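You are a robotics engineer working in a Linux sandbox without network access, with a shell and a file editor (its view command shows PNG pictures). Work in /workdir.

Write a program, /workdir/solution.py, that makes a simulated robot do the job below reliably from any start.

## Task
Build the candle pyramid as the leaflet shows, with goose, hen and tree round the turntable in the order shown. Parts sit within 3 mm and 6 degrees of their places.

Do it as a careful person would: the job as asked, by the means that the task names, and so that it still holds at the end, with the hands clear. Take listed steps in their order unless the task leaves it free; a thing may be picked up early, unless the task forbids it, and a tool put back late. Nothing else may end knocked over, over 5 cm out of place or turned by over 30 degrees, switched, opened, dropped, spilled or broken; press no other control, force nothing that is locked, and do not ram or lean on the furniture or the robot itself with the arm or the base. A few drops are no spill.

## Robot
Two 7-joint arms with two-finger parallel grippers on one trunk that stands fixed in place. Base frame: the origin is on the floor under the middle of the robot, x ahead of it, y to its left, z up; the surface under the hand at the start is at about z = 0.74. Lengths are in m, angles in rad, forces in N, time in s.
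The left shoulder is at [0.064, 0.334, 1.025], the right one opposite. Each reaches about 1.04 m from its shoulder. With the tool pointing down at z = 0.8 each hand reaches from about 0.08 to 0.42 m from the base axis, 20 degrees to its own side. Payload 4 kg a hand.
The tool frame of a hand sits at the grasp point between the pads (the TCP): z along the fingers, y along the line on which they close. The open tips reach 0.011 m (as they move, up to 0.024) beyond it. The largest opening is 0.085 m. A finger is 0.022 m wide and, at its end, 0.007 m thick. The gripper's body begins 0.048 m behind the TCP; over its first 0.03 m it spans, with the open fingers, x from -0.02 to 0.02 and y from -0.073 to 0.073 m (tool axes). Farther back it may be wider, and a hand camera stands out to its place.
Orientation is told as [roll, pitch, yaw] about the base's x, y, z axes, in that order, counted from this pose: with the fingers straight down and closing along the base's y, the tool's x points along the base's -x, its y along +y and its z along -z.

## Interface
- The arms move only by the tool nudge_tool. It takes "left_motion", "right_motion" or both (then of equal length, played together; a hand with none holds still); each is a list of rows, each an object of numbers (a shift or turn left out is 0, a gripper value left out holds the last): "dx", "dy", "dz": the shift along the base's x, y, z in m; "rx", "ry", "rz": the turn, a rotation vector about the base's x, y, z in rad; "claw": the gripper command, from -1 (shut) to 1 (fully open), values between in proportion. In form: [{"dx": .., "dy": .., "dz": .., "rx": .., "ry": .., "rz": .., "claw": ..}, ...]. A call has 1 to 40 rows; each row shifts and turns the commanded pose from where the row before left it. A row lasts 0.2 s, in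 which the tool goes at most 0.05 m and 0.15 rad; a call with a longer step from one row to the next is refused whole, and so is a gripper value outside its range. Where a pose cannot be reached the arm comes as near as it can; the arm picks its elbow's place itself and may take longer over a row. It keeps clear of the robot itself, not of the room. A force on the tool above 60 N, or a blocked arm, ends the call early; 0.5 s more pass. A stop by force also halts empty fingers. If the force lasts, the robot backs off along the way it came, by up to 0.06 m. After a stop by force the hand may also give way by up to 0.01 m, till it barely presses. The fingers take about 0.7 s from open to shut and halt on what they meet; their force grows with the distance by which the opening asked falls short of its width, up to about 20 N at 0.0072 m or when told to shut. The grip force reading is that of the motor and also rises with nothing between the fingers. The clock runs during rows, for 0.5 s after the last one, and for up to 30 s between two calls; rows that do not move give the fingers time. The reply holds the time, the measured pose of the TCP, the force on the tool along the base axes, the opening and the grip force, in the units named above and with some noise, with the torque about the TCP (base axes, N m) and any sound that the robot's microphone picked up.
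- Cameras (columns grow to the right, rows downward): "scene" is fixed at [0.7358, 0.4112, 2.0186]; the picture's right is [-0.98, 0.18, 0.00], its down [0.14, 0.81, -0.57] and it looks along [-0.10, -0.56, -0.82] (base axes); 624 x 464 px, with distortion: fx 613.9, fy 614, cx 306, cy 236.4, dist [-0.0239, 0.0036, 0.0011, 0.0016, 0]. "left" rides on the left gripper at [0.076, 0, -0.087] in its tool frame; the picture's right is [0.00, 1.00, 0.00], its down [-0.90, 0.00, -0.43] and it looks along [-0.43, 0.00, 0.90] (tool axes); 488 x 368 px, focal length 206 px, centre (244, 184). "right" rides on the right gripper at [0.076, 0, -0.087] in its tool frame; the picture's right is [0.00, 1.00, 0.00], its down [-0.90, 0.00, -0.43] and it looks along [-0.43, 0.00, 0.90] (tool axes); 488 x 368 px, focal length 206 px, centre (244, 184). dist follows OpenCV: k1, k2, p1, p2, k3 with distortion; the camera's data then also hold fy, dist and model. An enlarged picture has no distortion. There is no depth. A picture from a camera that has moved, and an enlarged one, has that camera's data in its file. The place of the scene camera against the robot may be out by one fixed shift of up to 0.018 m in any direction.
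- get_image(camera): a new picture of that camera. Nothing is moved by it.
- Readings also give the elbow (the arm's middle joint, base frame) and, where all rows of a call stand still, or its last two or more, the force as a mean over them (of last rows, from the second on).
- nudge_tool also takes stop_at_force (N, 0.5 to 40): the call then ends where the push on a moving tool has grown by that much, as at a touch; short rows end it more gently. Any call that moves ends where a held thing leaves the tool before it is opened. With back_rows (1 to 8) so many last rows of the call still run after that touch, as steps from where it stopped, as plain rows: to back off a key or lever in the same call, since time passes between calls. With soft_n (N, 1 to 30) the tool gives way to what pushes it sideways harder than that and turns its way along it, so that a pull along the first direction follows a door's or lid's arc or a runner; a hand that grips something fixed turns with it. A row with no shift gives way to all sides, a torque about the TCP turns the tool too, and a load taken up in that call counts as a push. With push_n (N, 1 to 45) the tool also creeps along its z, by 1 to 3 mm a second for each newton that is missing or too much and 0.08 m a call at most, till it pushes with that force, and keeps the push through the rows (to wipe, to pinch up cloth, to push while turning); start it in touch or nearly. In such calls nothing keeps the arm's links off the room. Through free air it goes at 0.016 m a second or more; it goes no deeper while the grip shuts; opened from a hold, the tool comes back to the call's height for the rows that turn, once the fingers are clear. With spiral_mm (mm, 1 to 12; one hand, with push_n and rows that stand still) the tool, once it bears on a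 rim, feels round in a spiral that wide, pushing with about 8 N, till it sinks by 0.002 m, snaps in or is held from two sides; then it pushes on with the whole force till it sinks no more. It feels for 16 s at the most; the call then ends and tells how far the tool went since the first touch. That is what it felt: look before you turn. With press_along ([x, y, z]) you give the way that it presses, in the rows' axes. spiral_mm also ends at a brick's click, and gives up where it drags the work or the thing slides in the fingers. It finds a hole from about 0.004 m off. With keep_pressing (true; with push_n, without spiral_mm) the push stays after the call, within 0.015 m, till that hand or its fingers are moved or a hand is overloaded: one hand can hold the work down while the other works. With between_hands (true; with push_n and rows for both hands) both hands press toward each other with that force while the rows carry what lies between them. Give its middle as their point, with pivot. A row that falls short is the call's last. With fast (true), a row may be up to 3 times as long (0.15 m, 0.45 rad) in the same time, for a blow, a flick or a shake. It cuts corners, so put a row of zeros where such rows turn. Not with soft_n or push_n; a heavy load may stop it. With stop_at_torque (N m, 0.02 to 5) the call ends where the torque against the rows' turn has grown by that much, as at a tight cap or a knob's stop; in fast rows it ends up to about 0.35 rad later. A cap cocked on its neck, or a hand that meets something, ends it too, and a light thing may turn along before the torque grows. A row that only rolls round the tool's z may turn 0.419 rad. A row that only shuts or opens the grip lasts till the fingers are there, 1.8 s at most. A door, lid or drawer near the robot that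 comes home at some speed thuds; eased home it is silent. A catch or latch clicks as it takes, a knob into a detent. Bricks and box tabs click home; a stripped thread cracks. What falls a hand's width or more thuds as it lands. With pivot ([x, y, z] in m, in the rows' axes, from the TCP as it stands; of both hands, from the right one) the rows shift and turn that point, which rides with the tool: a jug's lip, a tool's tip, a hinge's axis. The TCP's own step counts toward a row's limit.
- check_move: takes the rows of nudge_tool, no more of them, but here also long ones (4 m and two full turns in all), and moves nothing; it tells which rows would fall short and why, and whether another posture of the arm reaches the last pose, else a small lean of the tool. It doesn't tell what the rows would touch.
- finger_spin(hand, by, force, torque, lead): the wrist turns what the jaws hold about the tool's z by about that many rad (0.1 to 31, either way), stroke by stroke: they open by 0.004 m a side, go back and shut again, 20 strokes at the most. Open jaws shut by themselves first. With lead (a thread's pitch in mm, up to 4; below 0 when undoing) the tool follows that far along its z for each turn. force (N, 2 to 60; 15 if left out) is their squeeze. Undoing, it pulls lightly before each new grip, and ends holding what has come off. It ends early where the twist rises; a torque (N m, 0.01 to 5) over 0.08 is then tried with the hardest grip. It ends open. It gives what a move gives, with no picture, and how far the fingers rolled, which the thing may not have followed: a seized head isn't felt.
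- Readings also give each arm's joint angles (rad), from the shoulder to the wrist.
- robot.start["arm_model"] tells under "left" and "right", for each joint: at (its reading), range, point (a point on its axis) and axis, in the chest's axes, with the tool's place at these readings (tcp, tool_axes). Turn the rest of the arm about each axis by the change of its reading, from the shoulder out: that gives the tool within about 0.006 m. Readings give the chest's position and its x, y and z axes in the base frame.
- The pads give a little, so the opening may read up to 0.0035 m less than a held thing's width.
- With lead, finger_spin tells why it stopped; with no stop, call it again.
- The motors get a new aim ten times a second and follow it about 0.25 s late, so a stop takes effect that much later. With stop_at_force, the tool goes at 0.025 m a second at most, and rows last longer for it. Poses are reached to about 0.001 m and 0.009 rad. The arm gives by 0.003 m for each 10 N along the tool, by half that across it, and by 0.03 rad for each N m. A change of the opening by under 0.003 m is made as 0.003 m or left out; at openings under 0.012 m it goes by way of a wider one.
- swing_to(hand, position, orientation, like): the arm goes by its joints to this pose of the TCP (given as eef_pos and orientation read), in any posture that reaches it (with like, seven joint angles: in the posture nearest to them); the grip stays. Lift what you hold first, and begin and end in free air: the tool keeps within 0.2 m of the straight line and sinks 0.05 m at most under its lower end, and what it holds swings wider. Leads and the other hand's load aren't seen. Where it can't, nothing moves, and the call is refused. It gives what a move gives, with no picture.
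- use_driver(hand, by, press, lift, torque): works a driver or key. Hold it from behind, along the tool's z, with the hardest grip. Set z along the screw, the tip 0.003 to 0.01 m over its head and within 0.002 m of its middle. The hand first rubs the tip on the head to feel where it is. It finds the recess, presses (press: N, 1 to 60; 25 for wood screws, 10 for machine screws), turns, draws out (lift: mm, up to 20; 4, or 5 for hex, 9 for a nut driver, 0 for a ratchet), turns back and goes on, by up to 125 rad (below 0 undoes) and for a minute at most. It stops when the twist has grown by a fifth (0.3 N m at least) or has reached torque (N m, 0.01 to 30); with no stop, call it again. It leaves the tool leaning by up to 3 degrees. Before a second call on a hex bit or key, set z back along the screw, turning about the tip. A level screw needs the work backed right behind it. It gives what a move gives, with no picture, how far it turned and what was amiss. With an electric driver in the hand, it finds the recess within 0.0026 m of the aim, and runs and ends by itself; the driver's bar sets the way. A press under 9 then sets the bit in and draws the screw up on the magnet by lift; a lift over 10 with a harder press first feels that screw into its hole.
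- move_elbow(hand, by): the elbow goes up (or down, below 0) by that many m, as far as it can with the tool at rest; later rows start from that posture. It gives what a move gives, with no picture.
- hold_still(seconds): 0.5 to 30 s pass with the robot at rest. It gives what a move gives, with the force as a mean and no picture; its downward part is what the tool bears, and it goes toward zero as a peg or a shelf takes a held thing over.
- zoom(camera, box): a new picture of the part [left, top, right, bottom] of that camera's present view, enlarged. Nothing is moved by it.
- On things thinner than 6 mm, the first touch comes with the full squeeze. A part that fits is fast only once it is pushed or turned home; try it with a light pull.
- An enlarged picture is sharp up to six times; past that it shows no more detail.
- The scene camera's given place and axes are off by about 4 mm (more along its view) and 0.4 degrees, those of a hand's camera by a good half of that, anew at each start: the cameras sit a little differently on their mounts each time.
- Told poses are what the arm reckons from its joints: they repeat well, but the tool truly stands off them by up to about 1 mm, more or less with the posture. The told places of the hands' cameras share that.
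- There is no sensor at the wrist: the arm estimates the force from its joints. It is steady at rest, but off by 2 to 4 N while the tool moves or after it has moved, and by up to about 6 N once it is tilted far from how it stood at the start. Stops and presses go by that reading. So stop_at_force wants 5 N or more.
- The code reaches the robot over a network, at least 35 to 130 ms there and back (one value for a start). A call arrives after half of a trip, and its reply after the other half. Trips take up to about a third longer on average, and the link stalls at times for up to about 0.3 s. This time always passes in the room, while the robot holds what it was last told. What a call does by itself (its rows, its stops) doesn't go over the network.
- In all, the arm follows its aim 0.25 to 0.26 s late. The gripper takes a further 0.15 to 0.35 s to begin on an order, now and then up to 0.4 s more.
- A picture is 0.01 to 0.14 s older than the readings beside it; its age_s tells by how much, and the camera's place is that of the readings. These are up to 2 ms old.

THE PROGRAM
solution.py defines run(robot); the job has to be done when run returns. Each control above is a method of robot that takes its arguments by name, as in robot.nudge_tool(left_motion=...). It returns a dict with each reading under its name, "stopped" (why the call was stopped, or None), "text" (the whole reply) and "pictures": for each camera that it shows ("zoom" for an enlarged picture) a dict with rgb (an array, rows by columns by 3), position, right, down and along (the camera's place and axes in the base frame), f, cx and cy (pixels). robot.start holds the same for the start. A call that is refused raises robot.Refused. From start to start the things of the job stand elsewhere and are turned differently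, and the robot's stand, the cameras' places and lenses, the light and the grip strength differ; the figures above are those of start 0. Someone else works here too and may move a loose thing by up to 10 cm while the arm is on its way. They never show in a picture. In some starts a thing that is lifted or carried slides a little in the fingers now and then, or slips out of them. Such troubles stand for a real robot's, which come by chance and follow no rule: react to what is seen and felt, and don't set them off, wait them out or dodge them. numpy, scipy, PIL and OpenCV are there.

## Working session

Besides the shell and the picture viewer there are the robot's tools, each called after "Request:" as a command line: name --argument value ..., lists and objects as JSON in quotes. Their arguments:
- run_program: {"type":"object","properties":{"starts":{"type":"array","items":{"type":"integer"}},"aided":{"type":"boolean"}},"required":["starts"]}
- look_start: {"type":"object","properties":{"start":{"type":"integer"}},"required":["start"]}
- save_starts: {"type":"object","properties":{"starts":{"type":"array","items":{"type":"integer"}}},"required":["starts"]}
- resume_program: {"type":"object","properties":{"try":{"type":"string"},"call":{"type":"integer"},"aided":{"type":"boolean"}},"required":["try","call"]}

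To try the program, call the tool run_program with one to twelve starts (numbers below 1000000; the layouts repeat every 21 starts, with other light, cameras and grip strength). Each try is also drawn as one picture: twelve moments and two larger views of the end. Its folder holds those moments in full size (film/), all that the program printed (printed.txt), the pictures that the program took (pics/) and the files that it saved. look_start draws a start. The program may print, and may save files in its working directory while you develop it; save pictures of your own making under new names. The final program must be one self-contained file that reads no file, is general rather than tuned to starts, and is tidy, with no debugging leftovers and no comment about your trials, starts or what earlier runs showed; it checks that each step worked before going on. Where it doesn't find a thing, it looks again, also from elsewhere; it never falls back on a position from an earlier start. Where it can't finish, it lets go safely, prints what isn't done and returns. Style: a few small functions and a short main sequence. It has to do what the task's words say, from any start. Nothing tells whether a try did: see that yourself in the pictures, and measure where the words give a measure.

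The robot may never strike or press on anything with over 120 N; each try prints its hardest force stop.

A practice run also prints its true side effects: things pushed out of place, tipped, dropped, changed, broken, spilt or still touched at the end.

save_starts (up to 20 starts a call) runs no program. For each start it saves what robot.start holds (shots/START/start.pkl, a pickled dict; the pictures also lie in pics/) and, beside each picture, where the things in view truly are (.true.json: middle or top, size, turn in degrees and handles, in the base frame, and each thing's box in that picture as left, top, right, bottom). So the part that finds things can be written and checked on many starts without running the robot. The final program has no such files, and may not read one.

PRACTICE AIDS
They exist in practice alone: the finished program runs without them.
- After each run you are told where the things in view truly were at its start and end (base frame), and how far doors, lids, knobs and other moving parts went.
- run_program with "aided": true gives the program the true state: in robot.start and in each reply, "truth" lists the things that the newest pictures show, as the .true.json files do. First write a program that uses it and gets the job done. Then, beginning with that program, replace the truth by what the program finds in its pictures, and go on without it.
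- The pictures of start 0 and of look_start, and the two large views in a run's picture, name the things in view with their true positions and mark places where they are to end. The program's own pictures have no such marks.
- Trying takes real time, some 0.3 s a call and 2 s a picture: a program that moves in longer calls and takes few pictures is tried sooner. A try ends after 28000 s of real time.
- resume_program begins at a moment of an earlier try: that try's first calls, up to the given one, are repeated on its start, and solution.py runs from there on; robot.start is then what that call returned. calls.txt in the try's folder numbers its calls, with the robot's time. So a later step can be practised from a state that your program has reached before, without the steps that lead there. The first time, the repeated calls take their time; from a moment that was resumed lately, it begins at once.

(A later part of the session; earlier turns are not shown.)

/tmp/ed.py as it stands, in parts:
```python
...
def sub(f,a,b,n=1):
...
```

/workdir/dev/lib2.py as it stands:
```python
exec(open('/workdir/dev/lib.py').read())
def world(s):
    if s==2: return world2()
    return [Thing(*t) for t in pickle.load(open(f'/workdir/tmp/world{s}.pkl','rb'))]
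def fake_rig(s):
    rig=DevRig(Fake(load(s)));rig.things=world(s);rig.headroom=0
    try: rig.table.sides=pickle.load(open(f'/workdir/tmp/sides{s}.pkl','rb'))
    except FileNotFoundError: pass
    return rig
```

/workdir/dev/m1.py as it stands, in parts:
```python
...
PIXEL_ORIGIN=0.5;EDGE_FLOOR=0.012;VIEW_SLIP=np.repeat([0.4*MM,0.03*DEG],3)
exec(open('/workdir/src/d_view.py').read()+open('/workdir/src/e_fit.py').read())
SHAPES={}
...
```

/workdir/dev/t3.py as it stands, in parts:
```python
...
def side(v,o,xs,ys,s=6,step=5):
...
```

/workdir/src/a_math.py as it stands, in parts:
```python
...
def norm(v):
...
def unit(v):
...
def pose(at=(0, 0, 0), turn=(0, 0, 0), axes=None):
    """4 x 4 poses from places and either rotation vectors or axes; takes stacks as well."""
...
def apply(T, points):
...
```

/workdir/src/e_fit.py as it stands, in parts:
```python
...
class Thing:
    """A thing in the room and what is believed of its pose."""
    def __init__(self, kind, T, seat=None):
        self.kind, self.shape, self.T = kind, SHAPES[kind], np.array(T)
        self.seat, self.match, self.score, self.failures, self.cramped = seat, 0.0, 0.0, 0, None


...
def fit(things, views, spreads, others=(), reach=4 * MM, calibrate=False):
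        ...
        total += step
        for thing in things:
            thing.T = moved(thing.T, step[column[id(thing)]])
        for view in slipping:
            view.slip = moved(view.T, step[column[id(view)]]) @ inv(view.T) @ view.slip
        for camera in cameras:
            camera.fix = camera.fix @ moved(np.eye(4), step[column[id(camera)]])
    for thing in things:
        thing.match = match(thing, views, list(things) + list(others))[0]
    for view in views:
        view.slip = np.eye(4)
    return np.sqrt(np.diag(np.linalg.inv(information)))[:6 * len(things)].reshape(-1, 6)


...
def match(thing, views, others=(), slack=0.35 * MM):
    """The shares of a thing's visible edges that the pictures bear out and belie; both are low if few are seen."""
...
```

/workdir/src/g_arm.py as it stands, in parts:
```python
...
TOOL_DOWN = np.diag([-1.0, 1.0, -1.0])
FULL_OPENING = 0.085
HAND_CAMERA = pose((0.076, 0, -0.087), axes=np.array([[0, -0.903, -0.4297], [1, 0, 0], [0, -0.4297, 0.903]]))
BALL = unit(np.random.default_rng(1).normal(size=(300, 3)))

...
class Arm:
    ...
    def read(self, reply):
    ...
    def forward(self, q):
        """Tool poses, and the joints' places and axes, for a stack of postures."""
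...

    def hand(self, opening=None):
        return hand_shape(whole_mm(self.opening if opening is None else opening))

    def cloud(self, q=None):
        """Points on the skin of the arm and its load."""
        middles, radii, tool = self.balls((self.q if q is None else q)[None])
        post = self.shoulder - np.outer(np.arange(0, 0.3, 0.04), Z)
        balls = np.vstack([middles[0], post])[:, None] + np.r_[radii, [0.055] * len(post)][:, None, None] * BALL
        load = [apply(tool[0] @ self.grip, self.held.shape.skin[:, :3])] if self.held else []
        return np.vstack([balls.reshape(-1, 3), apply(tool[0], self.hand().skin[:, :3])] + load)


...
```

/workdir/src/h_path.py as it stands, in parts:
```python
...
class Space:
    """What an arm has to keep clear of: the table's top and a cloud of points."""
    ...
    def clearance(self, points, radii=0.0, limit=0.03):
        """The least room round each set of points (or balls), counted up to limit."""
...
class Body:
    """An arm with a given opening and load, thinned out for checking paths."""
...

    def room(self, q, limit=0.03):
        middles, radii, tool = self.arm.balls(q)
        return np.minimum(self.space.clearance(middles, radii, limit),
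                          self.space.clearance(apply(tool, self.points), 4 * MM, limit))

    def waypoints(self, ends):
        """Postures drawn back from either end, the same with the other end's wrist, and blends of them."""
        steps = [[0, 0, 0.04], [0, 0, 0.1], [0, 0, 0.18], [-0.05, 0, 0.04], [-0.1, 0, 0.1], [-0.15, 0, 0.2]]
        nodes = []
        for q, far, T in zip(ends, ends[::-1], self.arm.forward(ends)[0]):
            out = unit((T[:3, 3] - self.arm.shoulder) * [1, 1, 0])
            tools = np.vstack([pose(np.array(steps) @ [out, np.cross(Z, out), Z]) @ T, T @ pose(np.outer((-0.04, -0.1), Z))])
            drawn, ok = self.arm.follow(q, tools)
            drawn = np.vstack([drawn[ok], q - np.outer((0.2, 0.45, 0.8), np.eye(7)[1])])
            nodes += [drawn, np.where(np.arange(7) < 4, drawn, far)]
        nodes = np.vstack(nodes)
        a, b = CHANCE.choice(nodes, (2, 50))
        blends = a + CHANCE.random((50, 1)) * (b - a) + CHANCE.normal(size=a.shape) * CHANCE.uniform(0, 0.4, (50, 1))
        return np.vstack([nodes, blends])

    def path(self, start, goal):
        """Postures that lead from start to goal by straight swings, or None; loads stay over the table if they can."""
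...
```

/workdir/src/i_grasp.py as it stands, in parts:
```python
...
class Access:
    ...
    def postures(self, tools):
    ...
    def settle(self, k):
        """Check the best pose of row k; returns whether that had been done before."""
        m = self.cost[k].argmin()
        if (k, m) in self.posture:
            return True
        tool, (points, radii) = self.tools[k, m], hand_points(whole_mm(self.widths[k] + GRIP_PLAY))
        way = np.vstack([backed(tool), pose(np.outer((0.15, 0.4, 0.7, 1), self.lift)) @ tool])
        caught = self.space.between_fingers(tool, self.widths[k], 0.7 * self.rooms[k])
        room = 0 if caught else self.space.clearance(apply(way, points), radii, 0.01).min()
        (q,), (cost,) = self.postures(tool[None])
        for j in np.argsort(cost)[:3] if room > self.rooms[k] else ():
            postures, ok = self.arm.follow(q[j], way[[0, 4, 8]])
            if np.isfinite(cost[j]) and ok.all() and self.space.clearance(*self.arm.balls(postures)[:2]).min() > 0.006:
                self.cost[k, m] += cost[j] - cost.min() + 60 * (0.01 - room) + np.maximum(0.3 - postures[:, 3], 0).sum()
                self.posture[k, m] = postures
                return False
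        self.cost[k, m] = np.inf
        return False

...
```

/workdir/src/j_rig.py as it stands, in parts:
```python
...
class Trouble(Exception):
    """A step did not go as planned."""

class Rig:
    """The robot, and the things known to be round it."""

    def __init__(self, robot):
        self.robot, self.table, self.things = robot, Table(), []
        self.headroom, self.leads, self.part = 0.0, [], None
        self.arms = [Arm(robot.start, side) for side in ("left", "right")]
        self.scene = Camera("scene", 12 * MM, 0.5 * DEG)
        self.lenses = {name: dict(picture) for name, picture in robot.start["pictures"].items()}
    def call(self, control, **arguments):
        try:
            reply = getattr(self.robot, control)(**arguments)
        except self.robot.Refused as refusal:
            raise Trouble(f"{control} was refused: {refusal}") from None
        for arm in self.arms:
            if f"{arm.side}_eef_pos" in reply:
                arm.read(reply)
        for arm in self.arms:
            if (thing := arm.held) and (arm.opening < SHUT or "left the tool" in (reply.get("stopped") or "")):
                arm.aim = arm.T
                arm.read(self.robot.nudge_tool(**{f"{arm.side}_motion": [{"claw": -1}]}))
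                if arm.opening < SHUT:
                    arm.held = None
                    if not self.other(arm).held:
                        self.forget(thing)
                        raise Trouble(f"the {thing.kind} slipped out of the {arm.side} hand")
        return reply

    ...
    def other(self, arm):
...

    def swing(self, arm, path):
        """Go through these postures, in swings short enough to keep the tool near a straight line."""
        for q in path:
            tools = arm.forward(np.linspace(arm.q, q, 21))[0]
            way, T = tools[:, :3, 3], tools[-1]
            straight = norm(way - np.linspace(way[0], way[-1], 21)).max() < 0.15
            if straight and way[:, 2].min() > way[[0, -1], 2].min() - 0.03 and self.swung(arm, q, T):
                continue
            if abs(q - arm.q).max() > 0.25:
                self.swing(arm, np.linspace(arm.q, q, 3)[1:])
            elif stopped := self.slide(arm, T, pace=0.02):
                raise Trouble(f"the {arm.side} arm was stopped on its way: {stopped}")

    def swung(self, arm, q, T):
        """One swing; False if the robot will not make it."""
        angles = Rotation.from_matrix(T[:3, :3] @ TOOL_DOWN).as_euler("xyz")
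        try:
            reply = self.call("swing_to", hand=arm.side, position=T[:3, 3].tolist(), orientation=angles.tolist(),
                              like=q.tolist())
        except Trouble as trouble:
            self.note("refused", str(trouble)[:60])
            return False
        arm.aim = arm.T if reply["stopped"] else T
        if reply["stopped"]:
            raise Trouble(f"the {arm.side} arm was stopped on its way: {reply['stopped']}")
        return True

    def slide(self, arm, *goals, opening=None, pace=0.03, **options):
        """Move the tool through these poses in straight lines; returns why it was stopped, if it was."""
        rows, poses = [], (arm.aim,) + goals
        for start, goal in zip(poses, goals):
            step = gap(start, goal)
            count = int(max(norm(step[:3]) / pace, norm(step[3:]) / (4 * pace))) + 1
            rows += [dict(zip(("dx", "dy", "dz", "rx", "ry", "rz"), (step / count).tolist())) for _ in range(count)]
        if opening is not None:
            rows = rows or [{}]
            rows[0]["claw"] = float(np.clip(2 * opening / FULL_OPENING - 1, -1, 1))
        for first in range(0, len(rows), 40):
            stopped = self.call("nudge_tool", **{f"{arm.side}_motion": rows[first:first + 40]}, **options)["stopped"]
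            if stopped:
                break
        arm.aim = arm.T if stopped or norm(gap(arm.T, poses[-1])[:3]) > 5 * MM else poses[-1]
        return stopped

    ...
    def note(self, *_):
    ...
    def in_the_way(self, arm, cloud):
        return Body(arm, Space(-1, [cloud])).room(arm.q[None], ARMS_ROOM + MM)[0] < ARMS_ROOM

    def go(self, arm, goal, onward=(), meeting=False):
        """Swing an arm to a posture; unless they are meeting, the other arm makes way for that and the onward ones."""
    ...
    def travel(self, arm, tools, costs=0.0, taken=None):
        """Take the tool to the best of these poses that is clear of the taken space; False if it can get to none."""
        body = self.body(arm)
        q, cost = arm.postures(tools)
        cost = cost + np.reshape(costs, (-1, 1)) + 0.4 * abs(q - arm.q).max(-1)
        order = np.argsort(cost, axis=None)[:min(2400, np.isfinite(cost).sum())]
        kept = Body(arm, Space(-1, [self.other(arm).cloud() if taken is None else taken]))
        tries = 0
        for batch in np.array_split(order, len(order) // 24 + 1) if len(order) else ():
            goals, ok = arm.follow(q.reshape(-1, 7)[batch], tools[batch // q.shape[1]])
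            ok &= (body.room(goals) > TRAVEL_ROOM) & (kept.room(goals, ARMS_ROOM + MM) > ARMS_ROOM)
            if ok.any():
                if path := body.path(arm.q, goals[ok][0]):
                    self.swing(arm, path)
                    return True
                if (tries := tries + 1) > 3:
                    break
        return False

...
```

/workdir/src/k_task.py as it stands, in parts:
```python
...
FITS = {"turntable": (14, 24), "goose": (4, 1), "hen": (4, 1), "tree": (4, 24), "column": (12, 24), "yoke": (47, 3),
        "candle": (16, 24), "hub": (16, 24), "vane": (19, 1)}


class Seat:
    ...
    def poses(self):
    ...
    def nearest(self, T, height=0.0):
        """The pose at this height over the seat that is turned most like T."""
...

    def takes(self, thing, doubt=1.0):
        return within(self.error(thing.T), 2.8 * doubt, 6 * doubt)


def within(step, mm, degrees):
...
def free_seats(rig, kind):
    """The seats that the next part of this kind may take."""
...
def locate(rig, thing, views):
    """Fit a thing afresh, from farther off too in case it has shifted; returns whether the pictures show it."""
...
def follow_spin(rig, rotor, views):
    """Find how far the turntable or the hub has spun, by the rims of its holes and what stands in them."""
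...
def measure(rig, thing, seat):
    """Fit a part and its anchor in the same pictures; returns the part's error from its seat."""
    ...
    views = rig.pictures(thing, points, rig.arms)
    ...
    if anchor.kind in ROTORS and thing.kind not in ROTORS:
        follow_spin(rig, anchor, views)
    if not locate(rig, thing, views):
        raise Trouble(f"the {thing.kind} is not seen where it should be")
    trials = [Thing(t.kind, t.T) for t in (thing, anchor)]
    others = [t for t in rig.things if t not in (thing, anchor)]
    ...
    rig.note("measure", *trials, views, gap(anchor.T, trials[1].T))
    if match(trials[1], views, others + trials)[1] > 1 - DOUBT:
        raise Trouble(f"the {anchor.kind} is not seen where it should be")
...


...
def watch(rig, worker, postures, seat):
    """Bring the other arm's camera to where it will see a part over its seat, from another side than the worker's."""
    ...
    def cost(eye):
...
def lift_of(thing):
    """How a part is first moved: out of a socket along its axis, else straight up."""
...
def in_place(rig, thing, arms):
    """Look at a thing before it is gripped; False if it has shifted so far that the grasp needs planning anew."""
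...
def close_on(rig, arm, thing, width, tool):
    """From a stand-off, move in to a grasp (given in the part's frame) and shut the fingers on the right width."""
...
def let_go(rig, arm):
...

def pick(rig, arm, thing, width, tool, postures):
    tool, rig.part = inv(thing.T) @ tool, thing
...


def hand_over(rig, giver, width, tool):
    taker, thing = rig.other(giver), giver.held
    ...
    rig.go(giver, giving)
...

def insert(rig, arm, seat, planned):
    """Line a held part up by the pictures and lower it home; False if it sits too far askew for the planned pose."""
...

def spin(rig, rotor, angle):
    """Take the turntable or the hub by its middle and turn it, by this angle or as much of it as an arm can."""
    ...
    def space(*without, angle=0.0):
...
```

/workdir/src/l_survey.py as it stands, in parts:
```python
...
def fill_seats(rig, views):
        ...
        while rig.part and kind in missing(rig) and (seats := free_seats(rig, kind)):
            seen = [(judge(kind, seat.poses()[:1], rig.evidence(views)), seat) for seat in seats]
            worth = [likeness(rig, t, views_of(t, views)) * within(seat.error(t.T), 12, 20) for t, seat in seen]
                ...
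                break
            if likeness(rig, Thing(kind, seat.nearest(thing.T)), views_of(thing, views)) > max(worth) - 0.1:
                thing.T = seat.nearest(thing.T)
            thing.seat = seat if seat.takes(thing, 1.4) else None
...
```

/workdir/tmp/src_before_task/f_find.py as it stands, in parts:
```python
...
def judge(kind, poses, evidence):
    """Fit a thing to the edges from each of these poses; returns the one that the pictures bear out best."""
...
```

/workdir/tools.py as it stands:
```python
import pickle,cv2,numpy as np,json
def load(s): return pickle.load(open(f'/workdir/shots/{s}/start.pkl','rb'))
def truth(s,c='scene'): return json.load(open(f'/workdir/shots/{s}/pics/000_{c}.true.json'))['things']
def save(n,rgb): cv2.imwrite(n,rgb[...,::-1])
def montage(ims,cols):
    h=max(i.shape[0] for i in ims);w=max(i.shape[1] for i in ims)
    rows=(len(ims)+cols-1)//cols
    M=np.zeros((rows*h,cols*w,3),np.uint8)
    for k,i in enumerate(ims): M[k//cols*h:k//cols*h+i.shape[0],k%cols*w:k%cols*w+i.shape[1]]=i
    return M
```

```bash
cd /workdir; export OPENBLAS_NUM_THREADS=1; python3 dev/n.py 15 44 290 312 | grep -v locate | cut -c1-100; python3 - <<'E'
import sys; sys.path.insert(0,'dev')
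from ed import sub
k='src/k_task.py';l='src/l_survey.py';j='src/j_rig.py';g='src/g_arm.py'
# mounts
sub(g,"""    def hand(self, opening=None):""","""    def mount_room(self, middles, radii):
        \"\"\"The least room between each set of balls and the posts that the arms stand on.\"\"\"
        offsets = np.concatenate([middles[:, 11:] - self.shoulder, middles - self.shoulder * [1, -1, 1]], 1)
        return (norm(np.maximum(offsets, [-9, -9, 0])) - np.r_[radii[11:], radii] - POST_RADIUS).min(1)

    def hand(self, opening=None):""")
sub(g,"FULL_OPENING = 0.085\n","FULL_OPENING = 0.085\nPOST_RADIUS = 0.06\n")
sub(g,"""        post = self.shoulder - np.outer(np.arange(0, 0.3, 0.04), Z)
        balls = np.vstack([middles[0], post])[:, None] + np.r_[radii, [0.055] * len(post)][:, None, None] * BALL
""","""        balls = middles[0][:, None] + radii[:, None, None] * BALL
""")
sub('src/h_path.py',"""        return np.minimum(self.space.clearance(middles, radii, limit),
                          self.space.clearance(apply(tool, self.points), 4 * MM, limit))""","""        return np.min([self.space.clearance(middles, radii, limit), self.arm.mount_room(middles, radii),
                       self.space.clearance(apply(tool, self.points), 4 * MM, limit)], 0)""")
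sub('src/i_grasp.py',"""            if np.isfinite(cost[j]) and ok.all() and self.space.clearance(*self.arm.balls(postures)[:2]).min() > 0.006:
""","""            balls = self.arm.balls(postures)[:2]
            if (np.isfinite(cost[j]) and ok.all() and self.space.clearance(*balls).min() > 0.006
                    and self.arm.mount_room(*balls).min() > TRAVEL_ROOM):
""")
sub(j,"return Body(arm, Space(-1, [cloud])).room(arm.q[None], ARMS_ROOM + MM)[0] < ARMS_ROOM","return Body(arm, Space(-1, [cloud])).gap(arm.q[None], ARMS_ROOM + MM)[0] < ARMS_ROOM")
sub(j,"(kept.room(goals, ARMS_ROOM + MM) > ARMS_ROOM)","(kept.gap(goals, ARMS_ROOM + MM) > ARMS_ROOM)")
s=open('src/h_path.py').read()
a=s.index("    def room(self, q");b=s.index("    def waypoints")
s=s[:a]+'''    def gap(self, q, limit=0.03):
        """The least room between the arm and the space's contents in each posture, counted up to limit."""
        middles, radii, tool = self.arm.balls(q)
        return np.minimum(self.space.clearance(middles, radii, limit),
                          self.space.clearance(apply(tool, self.points), 4 * MM, limit))

    def room(self, q):
        return np.minimum(self.gap(q), self.arm.mount_room(*self.arm.balls(q)[:2]))

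'''+s[b:]
open('src/h_path.py','w').write(s)
# swings
s=open(j).read()
a=s.index("    def swing(self, arm, path):");b=s.index("    def slide(self")
s=s[:a]+'''    def swing(self, arm, path):
        for start, goal in zip([arm.q] + path, path):
            self.stride(arm, start, goal)

    def stride(self, arm, start, goal):
        """Go from one posture to another, in swings that the robot accepts and that keep the tool near a straight line."""
        tools = arm.forward(np.linspace(start, goal, 21))[0]
        way, T = tools[:, :3, 3], tools[-1]
        angles = Rotation.from_matrix(T[:3, :3] @ TOOL_DOWN).as_euler("xyz")
        try:
            if norm(way - np.linspace(way[0], way[-1], 21)).max() > 0.15 or way[:, 2].min() < way[[0, -1], 2].min() - 0.03:
                raise Refusal("the way bends too much")
            stopped = self.call("swing_to", hand=arm.side, position=T[:3, 3].tolist(), orientation=angles.tolist(),
                                like=goal.tolist())["stopped"]
            arm.aim = arm.T if stopped else T
        except Refusal as refusal:
            self.note("refused", str(refusal)[:60])
            if abs(goal - start).max() > 0.25:
                self.stride(arm, start, (start + goal) / 2)
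                return self.stride(arm, (start + goal) / 2, goal)
            stopped = self.slide(arm, T, pace=0.02)
        if stopped:
            raise Trouble(f"the {arm.side} arm was stopped on its way: {stopped}")

'''+s[b:]
s=s.replace('''class Rig:''','''class Refusal(Trouble):
    """A move was not begun."""


class Rig:''').replace('raise Trouble(f"{control} was refused','raise Refusal(f"{control} was refused')
s=s.replace("""        arm.aim = arm.T if stopped or norm(gap(arm.T, poses[-1])[:3]) > 5 * MM else poses[-1]
""","""        if not stopped and norm(gap(arm.T, poses[-1])[:3]) > 5 * MM:
            stopped = "it fell short"
        arm.aim = arm.T if stopped else poses[-1]
""")
open(j,'w').write(s)
# matches
sub('src/e_fit.py',"thing.match = match(thing, views, list(things) + list(others))[0]","thing.match, thing.mismatch = match(thing, views, list(things) + list(others))")
sub('src/e_fit.py',"self.seat, self.match, self.score, self.failures, self.cramped = seat, 0.0, 0.0, 0, None","self.match, self.mismatch, self.score = 0.0, 0.0, 0.0\n        self.seat, self.failures, self.cramped = seat, 0, None")
sub(k,"if match(trials[1], views, others + trials)[1] > 1 - DOUBT:","if trials[1].mismatch > 1 - DOUBT:")
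sub(k,"""        follow_spin(rig, anchor, views)
    if not locate""","""        follow_spin(rig, anchor, views)
    if anchor.kind == "hub":
        locate(rig, anchor, views)
    if not locate""")
sub(k,"""    def takes(self, thing, doubt=1.0):
        return within(self.error(thing.T), 2.8 * doubt, 6 * doubt)
""","""    def rest(self, T):
        \"\"\"Where a part that is put in at T comes to rest.\"\"\"
        return self.nearest(T) @ (VANE_SAG if self.kind == "vane" else np.eye(4))

    def takes(self, thing, doubt=1.0):
        return within(gap(self.rest(thing.T), thing.T), 2.8 * doubt, 5 * doubt)

    def grips(self, thing):
        \"\"\"Whether a part has gone in far enough to stay there.\"\"\"
        error = self.error(thing.T)
        return within(error * [1, 1, 0, 1, 1, 1], 6, 20) and -0.005 < error[2] < 0.6 * min(self.depth, 0.012)
""")
sub(k,'''"hub": (16, 24), "vane": (19, 1)}
''','''"hub": (16, 24), "vane": (19, 1)}
VANE_SAG = pose((0.7 * MM, 0, 1.1 * MM), 3.4 * DEG * Y)     # a vane's own weight tips it within its hole's play
''')
s=open(k).read()
a=s.index("def pick(");b=s.index("def hand_over(")
s=s[:a]+'''def release(rig, arm, seat):
    """Leave a part in its seat, and count it as placed unless the pictures show otherwise."""
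    thing = arm.held
    let_go(rig, arm)
    thing.seat, thing.T = seat, seat.rest(thing.T)
    measure(rig, thing, seat)
    if not seat.takes(thing):
        thing.seat, thing.failures = None, thing.failures + 1


def pick(rig, arm, thing, width, tool, postures):
    """Take a part up. One that sits well in a seat is left; a vane stuck in the hub would lift it, and is pressed home."""
    tool, rig.part = inv(thing.T) @ tool, thing
    rig.slide(arm, opening=width + GRIP_PLAY)
    rig.go(arm, postures[1], postures[::2])
    if not in_place(rig, thing, [arm]):
        return
    if seat := next((seat for seat in free_seats(rig, thing.kind) if seat.grips(thing)), None):
        measure(rig, thing, seat)
        if seat.takes(thing):
            thing.seat = seat
            return
    close_on(rig, arm, thing, width, tool)
    if seat and thing.kind == "vane":
        rig.slide(arm, seat.nearest(thing.T) @ inv(arm.grip), pace=0.002, stop_at_force=10)
        release(rig, arm, seat)
    elif rig.slide(arm, pose(lift_of(thing)) @ arm.aim, pace=0.005, stop_at_force=20):
        let_go(rig, arm)
        raise Trouble(f"the {thing.kind} would not come up")


'''+s[b:]
a=s.index("def insert(");b=s.index("def spin(")
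s=s[:a]+'''def insert(rig, arm, seat):
    """Line a held part up by the pictures and lower it home; if it catches, try a little to either side."""
    thing, height = arm.held, seat.depth
    over = lambda z: seat.nearest(thing.T, z) @ inv(arm.grip)
    unseen = unit((rig.other(arm).T @ HAND_CAMERA - thing.T)[:3, 3] * [1, 1, 0])
    for aside in pose(np.outer((0, 0, 1.5, -1.5), unseen * MM)):
        for _ in range(3):
            rig.slide(arm, over(height + 3 * MM), pace=0.005, stop_at_force=8)
            measure(rig, thing, seat)
            rig.note("aim", seat.error(arm.aim @ arm.grip))
            if within(seat.error(arm.aim @ arm.grip) * [1, 1, 0, 1, 1, 1], 0.6, 1.5):
                break
        way = [aside @ over(height + 1.5 * MM), aside @ over(height - 3 * MM), over(-0.5 * MM)]
        stopped = rig.slide(arm, *way, pace=0.002, stop_at_force=6)
        rig.note("down", bool(stopped), seat.error(thing.T), arm.force)
        if (height := min(measure(rig, thing, seat)[2], seat.depth)) < 2.2 * MM:
            return
    raise Trouble(f"the {thing.kind} would not go in")


def put(rig, arm, seat, tool, postures):
    """Bring a held part to its seat, unless it proves to sit so far askew in the hand that a new plan is needed."""
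    thing = arm.held
    watch(rig, arm, postures, seat)
    rig.go(arm, postures[2])
    watch(rig, arm, postures, seat)
    measure(rig, thing, seat)
    try:
        if within(gap(tool, seat.nearest(thing.T) @ inv(arm.grip)), 4, 6):
            insert(rig, arm, seat)
    finally:
        if arm.held and seat.grips(thing):
            release(rig, arm, seat)
        elif arm.held and (rise := seat.depth + HOVER - seat.error(thing.T)[2]) > 0.01:
            rig.slide(arm, pose(rise * seat.anchor.T[:3, 2]) @ arm.aim, pace=0.01)


'''+s[b:]
open(k,'w').write(s)
sub(l,"Thing(kind, seat.nearest(thing.T))","Thing(kind, seat.rest(thing.T))")
sub(l,"thing.T = seat.nearest(thing.T)","thing.T = seat.rest(thing.T)")
sub(l,"judge(kind, seat.poses()[:1], rig","judge(kind, [seat.rest(seat.poses()[0])], rig")
E
```

```text
292 measure column(0.72) base(0.67) v146,147 [-0.1 0.2 -0.0 | -0.0 -0.1 0.0]
295 measure column(0.65) base(0.70) v148,149 [-0.0 -0.0 0.0 | 0.0 -0.0 -0.0]
295 aim [0.2 -0.3 15.0 | 0.2 0.1 -0.0]
296 down True [-0.2 -0.4 10.2 | -0.0 0.1 -0.0] [1.7 1.4 1. ]
298 measure column(0.64) base(0.73) v150,151 [0.2 0.2 -0.1 | 0.0 0.0 0.0]
301 measure column(0.65) base(0.70) v152,153 [-0.1 -0.1 -0.0 | -0.0 0.0 0.0]
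301 aim [-0.1 0.1 14.8 | 0.1 -0.0 0.0]
302 down True [-1.0 0.7 10.4 | 0.2 0.1 -0.0] [0.3 1.9 1.5]
304 measure column(0.64) base(0.67) v154,155 [0.1 0.0 0.0 | 0.0 0.0 -0.0]
307 measure column(0.65) base(0.72) v156,157 [-0.4 -0.0 -0.2 | -0.0 0.0 0.0]
307 aim [-0.1 -0.4 15.0 | -0.7 0.0 0.0]
308 down False [0.5 -0.5 -0.2 | -0.3 -0.1 0.0] [2.2 1.  4.4]
310 measure column(0.69) base(0.71) v158,159 [0.3 -0.2 0.2 | -0.0 0.0 -0.1]
```

```bash
cd /workdir; export OPENBLAS_NUM_THREADS=1; wc -l src/*.py; for f in src/*.py; do python3 -m py_compile $f || echo FAIL $f; done; cat dev/runner.py
```

```text
    91 src/a_math.py
   129 src/b_solid.py
   118 src/c_shapes.py
   108 src/d_view.py
    92 src/e_fit.py
   307 src/f_find.py
   171 src/g_arm.py
    99 src/h_path.py
   254 src/i_grasp.py
   235 src/j_rig.py
   458 src/k_task.py
   225 src/l_survey.py
    66 src/m_main.py
  2353 total
import os
os.environ['OPENBLAS_NUM_THREADS']='1'
exec(open('/workdir/dev/lib.py').read())
import traceback
class Enough(Exception): pass
class CappedRig(DevRig):
    def note(s,*a):
        DevRig.note(s,*a)
        s.troubles=getattr(s,'troubles',0)+(a[0]=='trouble')
        if s.troubles>=MAX_TROUBLES or time.time()-s.w0>60*MAX_MINUTES: s.troubles=-99;s.w0=time.time();raise Enough
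MAX_TROUBLES,MAX_MINUTES=6,65
def run(robot):
    rig=CappedRig(Rec(robot));rig.w0=time.time()
    try:
        survey(rig);rig.note('surveyed',missing(rig))
        build(rig);rig.note('end',undone(rig))
        print('undone',undone(rig))
    except Enough: print('cut short; undone',undone(rig))
    except Exception: traceback.print_exc(file=sys.stdout)
    finally: rig.dump()
```

```bash
cd /workdir; cat dev/f1.py; cat dev/lib.py
```

```text
"""dry run on saved worlds: python3 dev/f1.py "[0,1]" """
exec(open('/workdir/dev/lib2.py').read())
import traceback
def locate(rig,thing,views): return True
def follow_spin(*a): pass
def measure(rig,thing,seat): return seat.error(thing.T)
Rig.pictures=lambda *a: []
_slide=Rig.slide
def slide(s,arm,*g,opening=None,**k):
    if opening==0: opening=s.want
    return _slide(s,arm,*g,opening=opening,**k)
Rig.slide=slide
_close=close_on
def close_on(rig,arm,thing,width,tool): rig.want=width;return _close(rig,arm,thing,width,tool)
for s in eval(sys.argv[1]):
    rig=fake_rig(s);out=[];T0=time.time();plans=[]
    rig.note=lambda *a: plans.append(a) if a[0]=='plan' else None
    t0=time.time();H=[t for t in rig.things if t.kind in STEPS and hemmed_in(rig,t)];out.append(f'hemmed {[t.kind for t in H]} {time.time()-t0:.0f}s')
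    for t in H:
        try:
            a=fetch(rig,[t])
            if not a: raise Trouble('cannot fetch')
            a();set_down(rig,rig.holder());out.append(f'->{t.T[:2,3].round(2)}')
        except Trouble as e:
            out.append(f'**{e}**')
            for a in rig.arms: a.held=None
    for n in range(150):
        todo=[k for k in undone(rig) if any(not t.seat for t in all_of(rig,k))]
        if not todo: break
        kind=todo[0];t0=time.time();plans.clear()
        try:
            action=plan(rig,kind)
            if not action: raise Trouble('no plan')
            name=action.func.__name__;p=plans[-1] if plans else (0,0,0,'-');t1=time.time()-t0
            action()
            if name not in('put','pick') or p[2]>(6.5 if kind=='vane' else 2.5) or time.time()-t0>8: out.append(f"{kind[:4]}:{name[:4]}{p[3][0]}({p[2]:.1f}"+(f",{p[6]:.0f}d" if name=='spin' else '')+(f",w{p[5][-1]*1000:.0f}" if kind=='vane' and name=='pick' else '')+(f",{t1:.0f}s+{time.time()-t0-t1:.0f}" if time.time()-t0>8 else '')+')')
        except Trouble as e:
            out.append(f'**{kind} FAIL {e} {time.time()-t0:.0f}s**')
            t=next((a.held for a in rig.arms if a.held),None) or next(t for t in all_of(rig,kind) if not t.seat)
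            for a in rig.arms: a.held=None
            st=free_seats(rig,kind)[0];t.T=st.poses()[0];t.seat=st
    print(s,f'cpu {time.time()-T0:.0f} sim {rig.robot.clock:.0f}',' '.join(out),flush=True)
"""dev loader: exec all src files into the caller's namespace"""
import glob,sys,pickle,time
sys.path.insert(0,'/workdir')
from tools import load,truth,save,montage
for _f in sorted(glob.glob('/workdir/src/*.py')): exec(compile(open(_f).read(),_f,'exec'))
np.set_printoptions(precision=4,suppress=True,linewidth=170)
KIND={'pyramid base':'base','turned column':'column','pyramid candle':'candle','pyramid turntable':'turntable','wooden goose':'goose','wooden hen':'hen','wooden apple tree':'tree','pyramid yoke':'yoke','vane hub':'hub','pyramid vane':'vane'}
def rough_things(tr):
    out=[]
    for t in tr:
        k=KIND[t['name']];sh=SHAPES[k];T=pose(t['centre'],Z*t['yaw']*DEG)
        mid=sh.middle*[0,0,1] if k in('goose','hen') else sh.middle
        out.append(Thing(k,T@pose(-mid)))
    return out
class Rec:
    """wraps the robot: records calls and zoom pictures"""
    def __init__(s,robot): s.r=robot;s.start=robot.start;s.Refused=robot.Refused;s.log=[];s.tag='';s.last=robot.start
    def __getattr__(s,n):
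        def f(**k):
            t0=time.time()
            try: r=getattr(s.r,n)(**k)
            except s.r.Refused as e: s.log.append((n,k,{'refused':str(e)},s.tag,0));raise
            s.log.append((n,k,r,s.tag,time.time()-t0))
            if 'clock' in r and 'left_eef_pos' in r: s.last=r
            return r
        return f
    def dump(s): pickle.dump((s.start,s.log),open('log.pkl','wb'))
def fmt(x):
    if isinstance(x,Thing): return f'{x.kind}({x.match:.2f})'
    if isinstance(x,np.ndarray) and x.shape==(6,): return '['+' '.join(f'{v:.1f}' for v in x[:3]*1000)+' | '+' '.join(f'{v:.1f}' for v in x[3:]/DEG)+']'
    if isinstance(x,(float,np.floating)): return f'{x:.4g}'
    if isinstance(x,list) and x and isinstance(x[0],View): return 'v'+','.join(str(getattr(v,'n','?')) for v in x)
    if isinstance(x,list): return '['+' '.join(map(fmt,x))+']'
    return str(x)
class DevRig(Rig):
    """prints notes, numbers the views and keeps the believed world at each note"""
    def __init__(s,robot): Rig.__init__(s,robot);s.nv=0;s.notes=[];s.out=open('notes.txt','w');s.t0=time.process_time()
    def snap(s,*a,**k):
        v=Rig.snap(s,*a,**k);v.n=s.nv;s.nv+=1;return v
    def note(s,*a):
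        r=s.robot;line=f"{len(getattr(r,'log',()))} t={getattr(r,'last',{}).get('clock',0):.0f} c={time.process_time()-s.t0:.0f} "+' '.join(map(fmt,a));s.out.write(line+'\n');s.out.flush()
        vs=next((x for x in a if isinstance(x,list) and x and isinstance(x[0],View)),[])
        s.notes.append(dict(line=line,clock=getattr(r,'last',{}).get('clock',0),seats=[t.seat and (s.things.index(t.seat.anchor),t.seat.local) for t in s.things],hands=[(a.held and s.things.index(a.held),a.grip,a.width,a.aim) for a in s.arms],views=[v.n for v in vs],things=[(t.kind,t.T.copy()) for t in s.things],focus=[s.things.index(x) for x in a if isinstance(x,Thing) and x in s.things],table=(s.table.height,s.table.sides),fix={c.name:c.fix for c in [x.camera for x in s.arms]+[s.scene]}))
    def dump(s): s.robot.dump();pickle.dump(s.notes,open('notes.pkl','wb'))
def E(x,y,z,*a): return pose((x,y,z),axes=Rotation.from_euler('xyz',a or (0,0,0),degrees=True).as_matrix())
def world2():
    W=[('base',E(.7006,.1316,.74,0,0,-90)),('turntable',E(.5522,.5329,.7406,-18.07,-9.02,46.9)@pose(3*MM*Z)),('yoke',E(.7999,.4666,.7473,-3.78,-6.54,-124.75)),
     ('goose',E(.5462,.1027,.74,0,0,131.3)),('hen',E(.534,.045,.74,0,0,37.7)),('tree',E(.6065,-.3096,.74)),('hub',E(.6005,-.4068,.74,0,0,78.7)),
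     ('stand',E(.6391,.3448,.74)),('rack',E(.7002,-.1952,.74)),('block',E(.5991,.5226,.74,0,0,3.7)),('tripod',E(.7837,.3712,.74,0,0,32.2)),('leaflet',E(.9415,.088,.74))]
    W+=[('column',E(.6697,y,.7546)) for y in(.2897,.3447,.4)]+[('candle',E(.6092,y,.7537)) for y in(.29,.345,.4)]
    W+=[('vane',E(.7005,y,.7736,-3.2,0,0)) for y in(-.0576,-.1126,-.2226)]+[('vane',E(.8982,-.0398,.7521,-64.6,0,-100.8)),('vane',E(.6104,-.1311,.752,-64,0,50.8)),('vane',E(.5281,-.1701,.752,-64,0,79.4))]
    return [Thing(k,T) for k,T in W]

class Fake:
    """kinematics only"""
    class Refused(Exception): pass
    def __init__(s,start): s.start=start;s.arms={k:Arm(start,k) for k in('left','right')};s.clock=0
    def reply(s):
        r={'stopped':None,'clock':s.clock}
        for k,a in s.arms.items():
            r.update({k+'_eef_pos':a.T[:3,3],k+'_orientation':Rotation.from_matrix(a.T[:3,:3]@TOOL_DOWN).as_euler('xyz'),k+'_joint angles':a.q,k+'_gripper_width':a.opening,k+'_force':np.zeros(3),k+'_finger_force':0})
        return r
    def swing_to(s,hand,position,orientation,like):
        a=s.arms[hand];s.clock+=.7+abs(a.q-like).max()/.34;a.q=np.array(like);a.T=a.forward(a.q[None])[0][0];return s.reply()
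    def nudge_tool(s,**k):
        for h,a in s.arms.items():
            for row in k.get(h+'_motion',()):
                a.T=moved(a.T,np.array([row.get(n,0) for n in('dx','dy','dz','rx','ry','rz')],float));q,ok=a.follow(a.q,a.T[None]);a.q=q[0];s.clock+=.2
                if not ok[0]: print('   !! unreachable row',h,a.q.round(2))
                if 'claw' in row: a.opening=(row['claw']+1)/2*.085;s.clock+=.8
        s.clock+=.6;return s.reply()
    def zoom(s,camera,box):
        p=dict(s.start['pictures'][camera]);p['rgb']=np.zeros((8,8,3),np.uint8);s.clock+=.15
        return {'pictures':{'zoom':p},'stopped':None}

def restore(rig,note):
    rig.things=[Thing(k,T) for k,T in note['things']]
    for t,s in zip(rig.things,note['seats']):
        if s: t.seat=Seat(t.kind,rig.things[s[0]],np.zeros(3));t.seat.local=s[1];rig.part=t
    for a,(h,grip,width,aim) in zip(rig.arms,note['hands']):
        a.held,a.grip,a.width,a.aim=(rig.things[h] if h else None),grip,width,aim
    for c in [a.camera for a in rig.arms]+[rig.scene]: c.fix=note['fix'][c.name]
    rig.table.height,rig.table.sides=note.get('table',(rig.things[0].T[2,3] if rig.things else TABLE,rig.table.sides))
```

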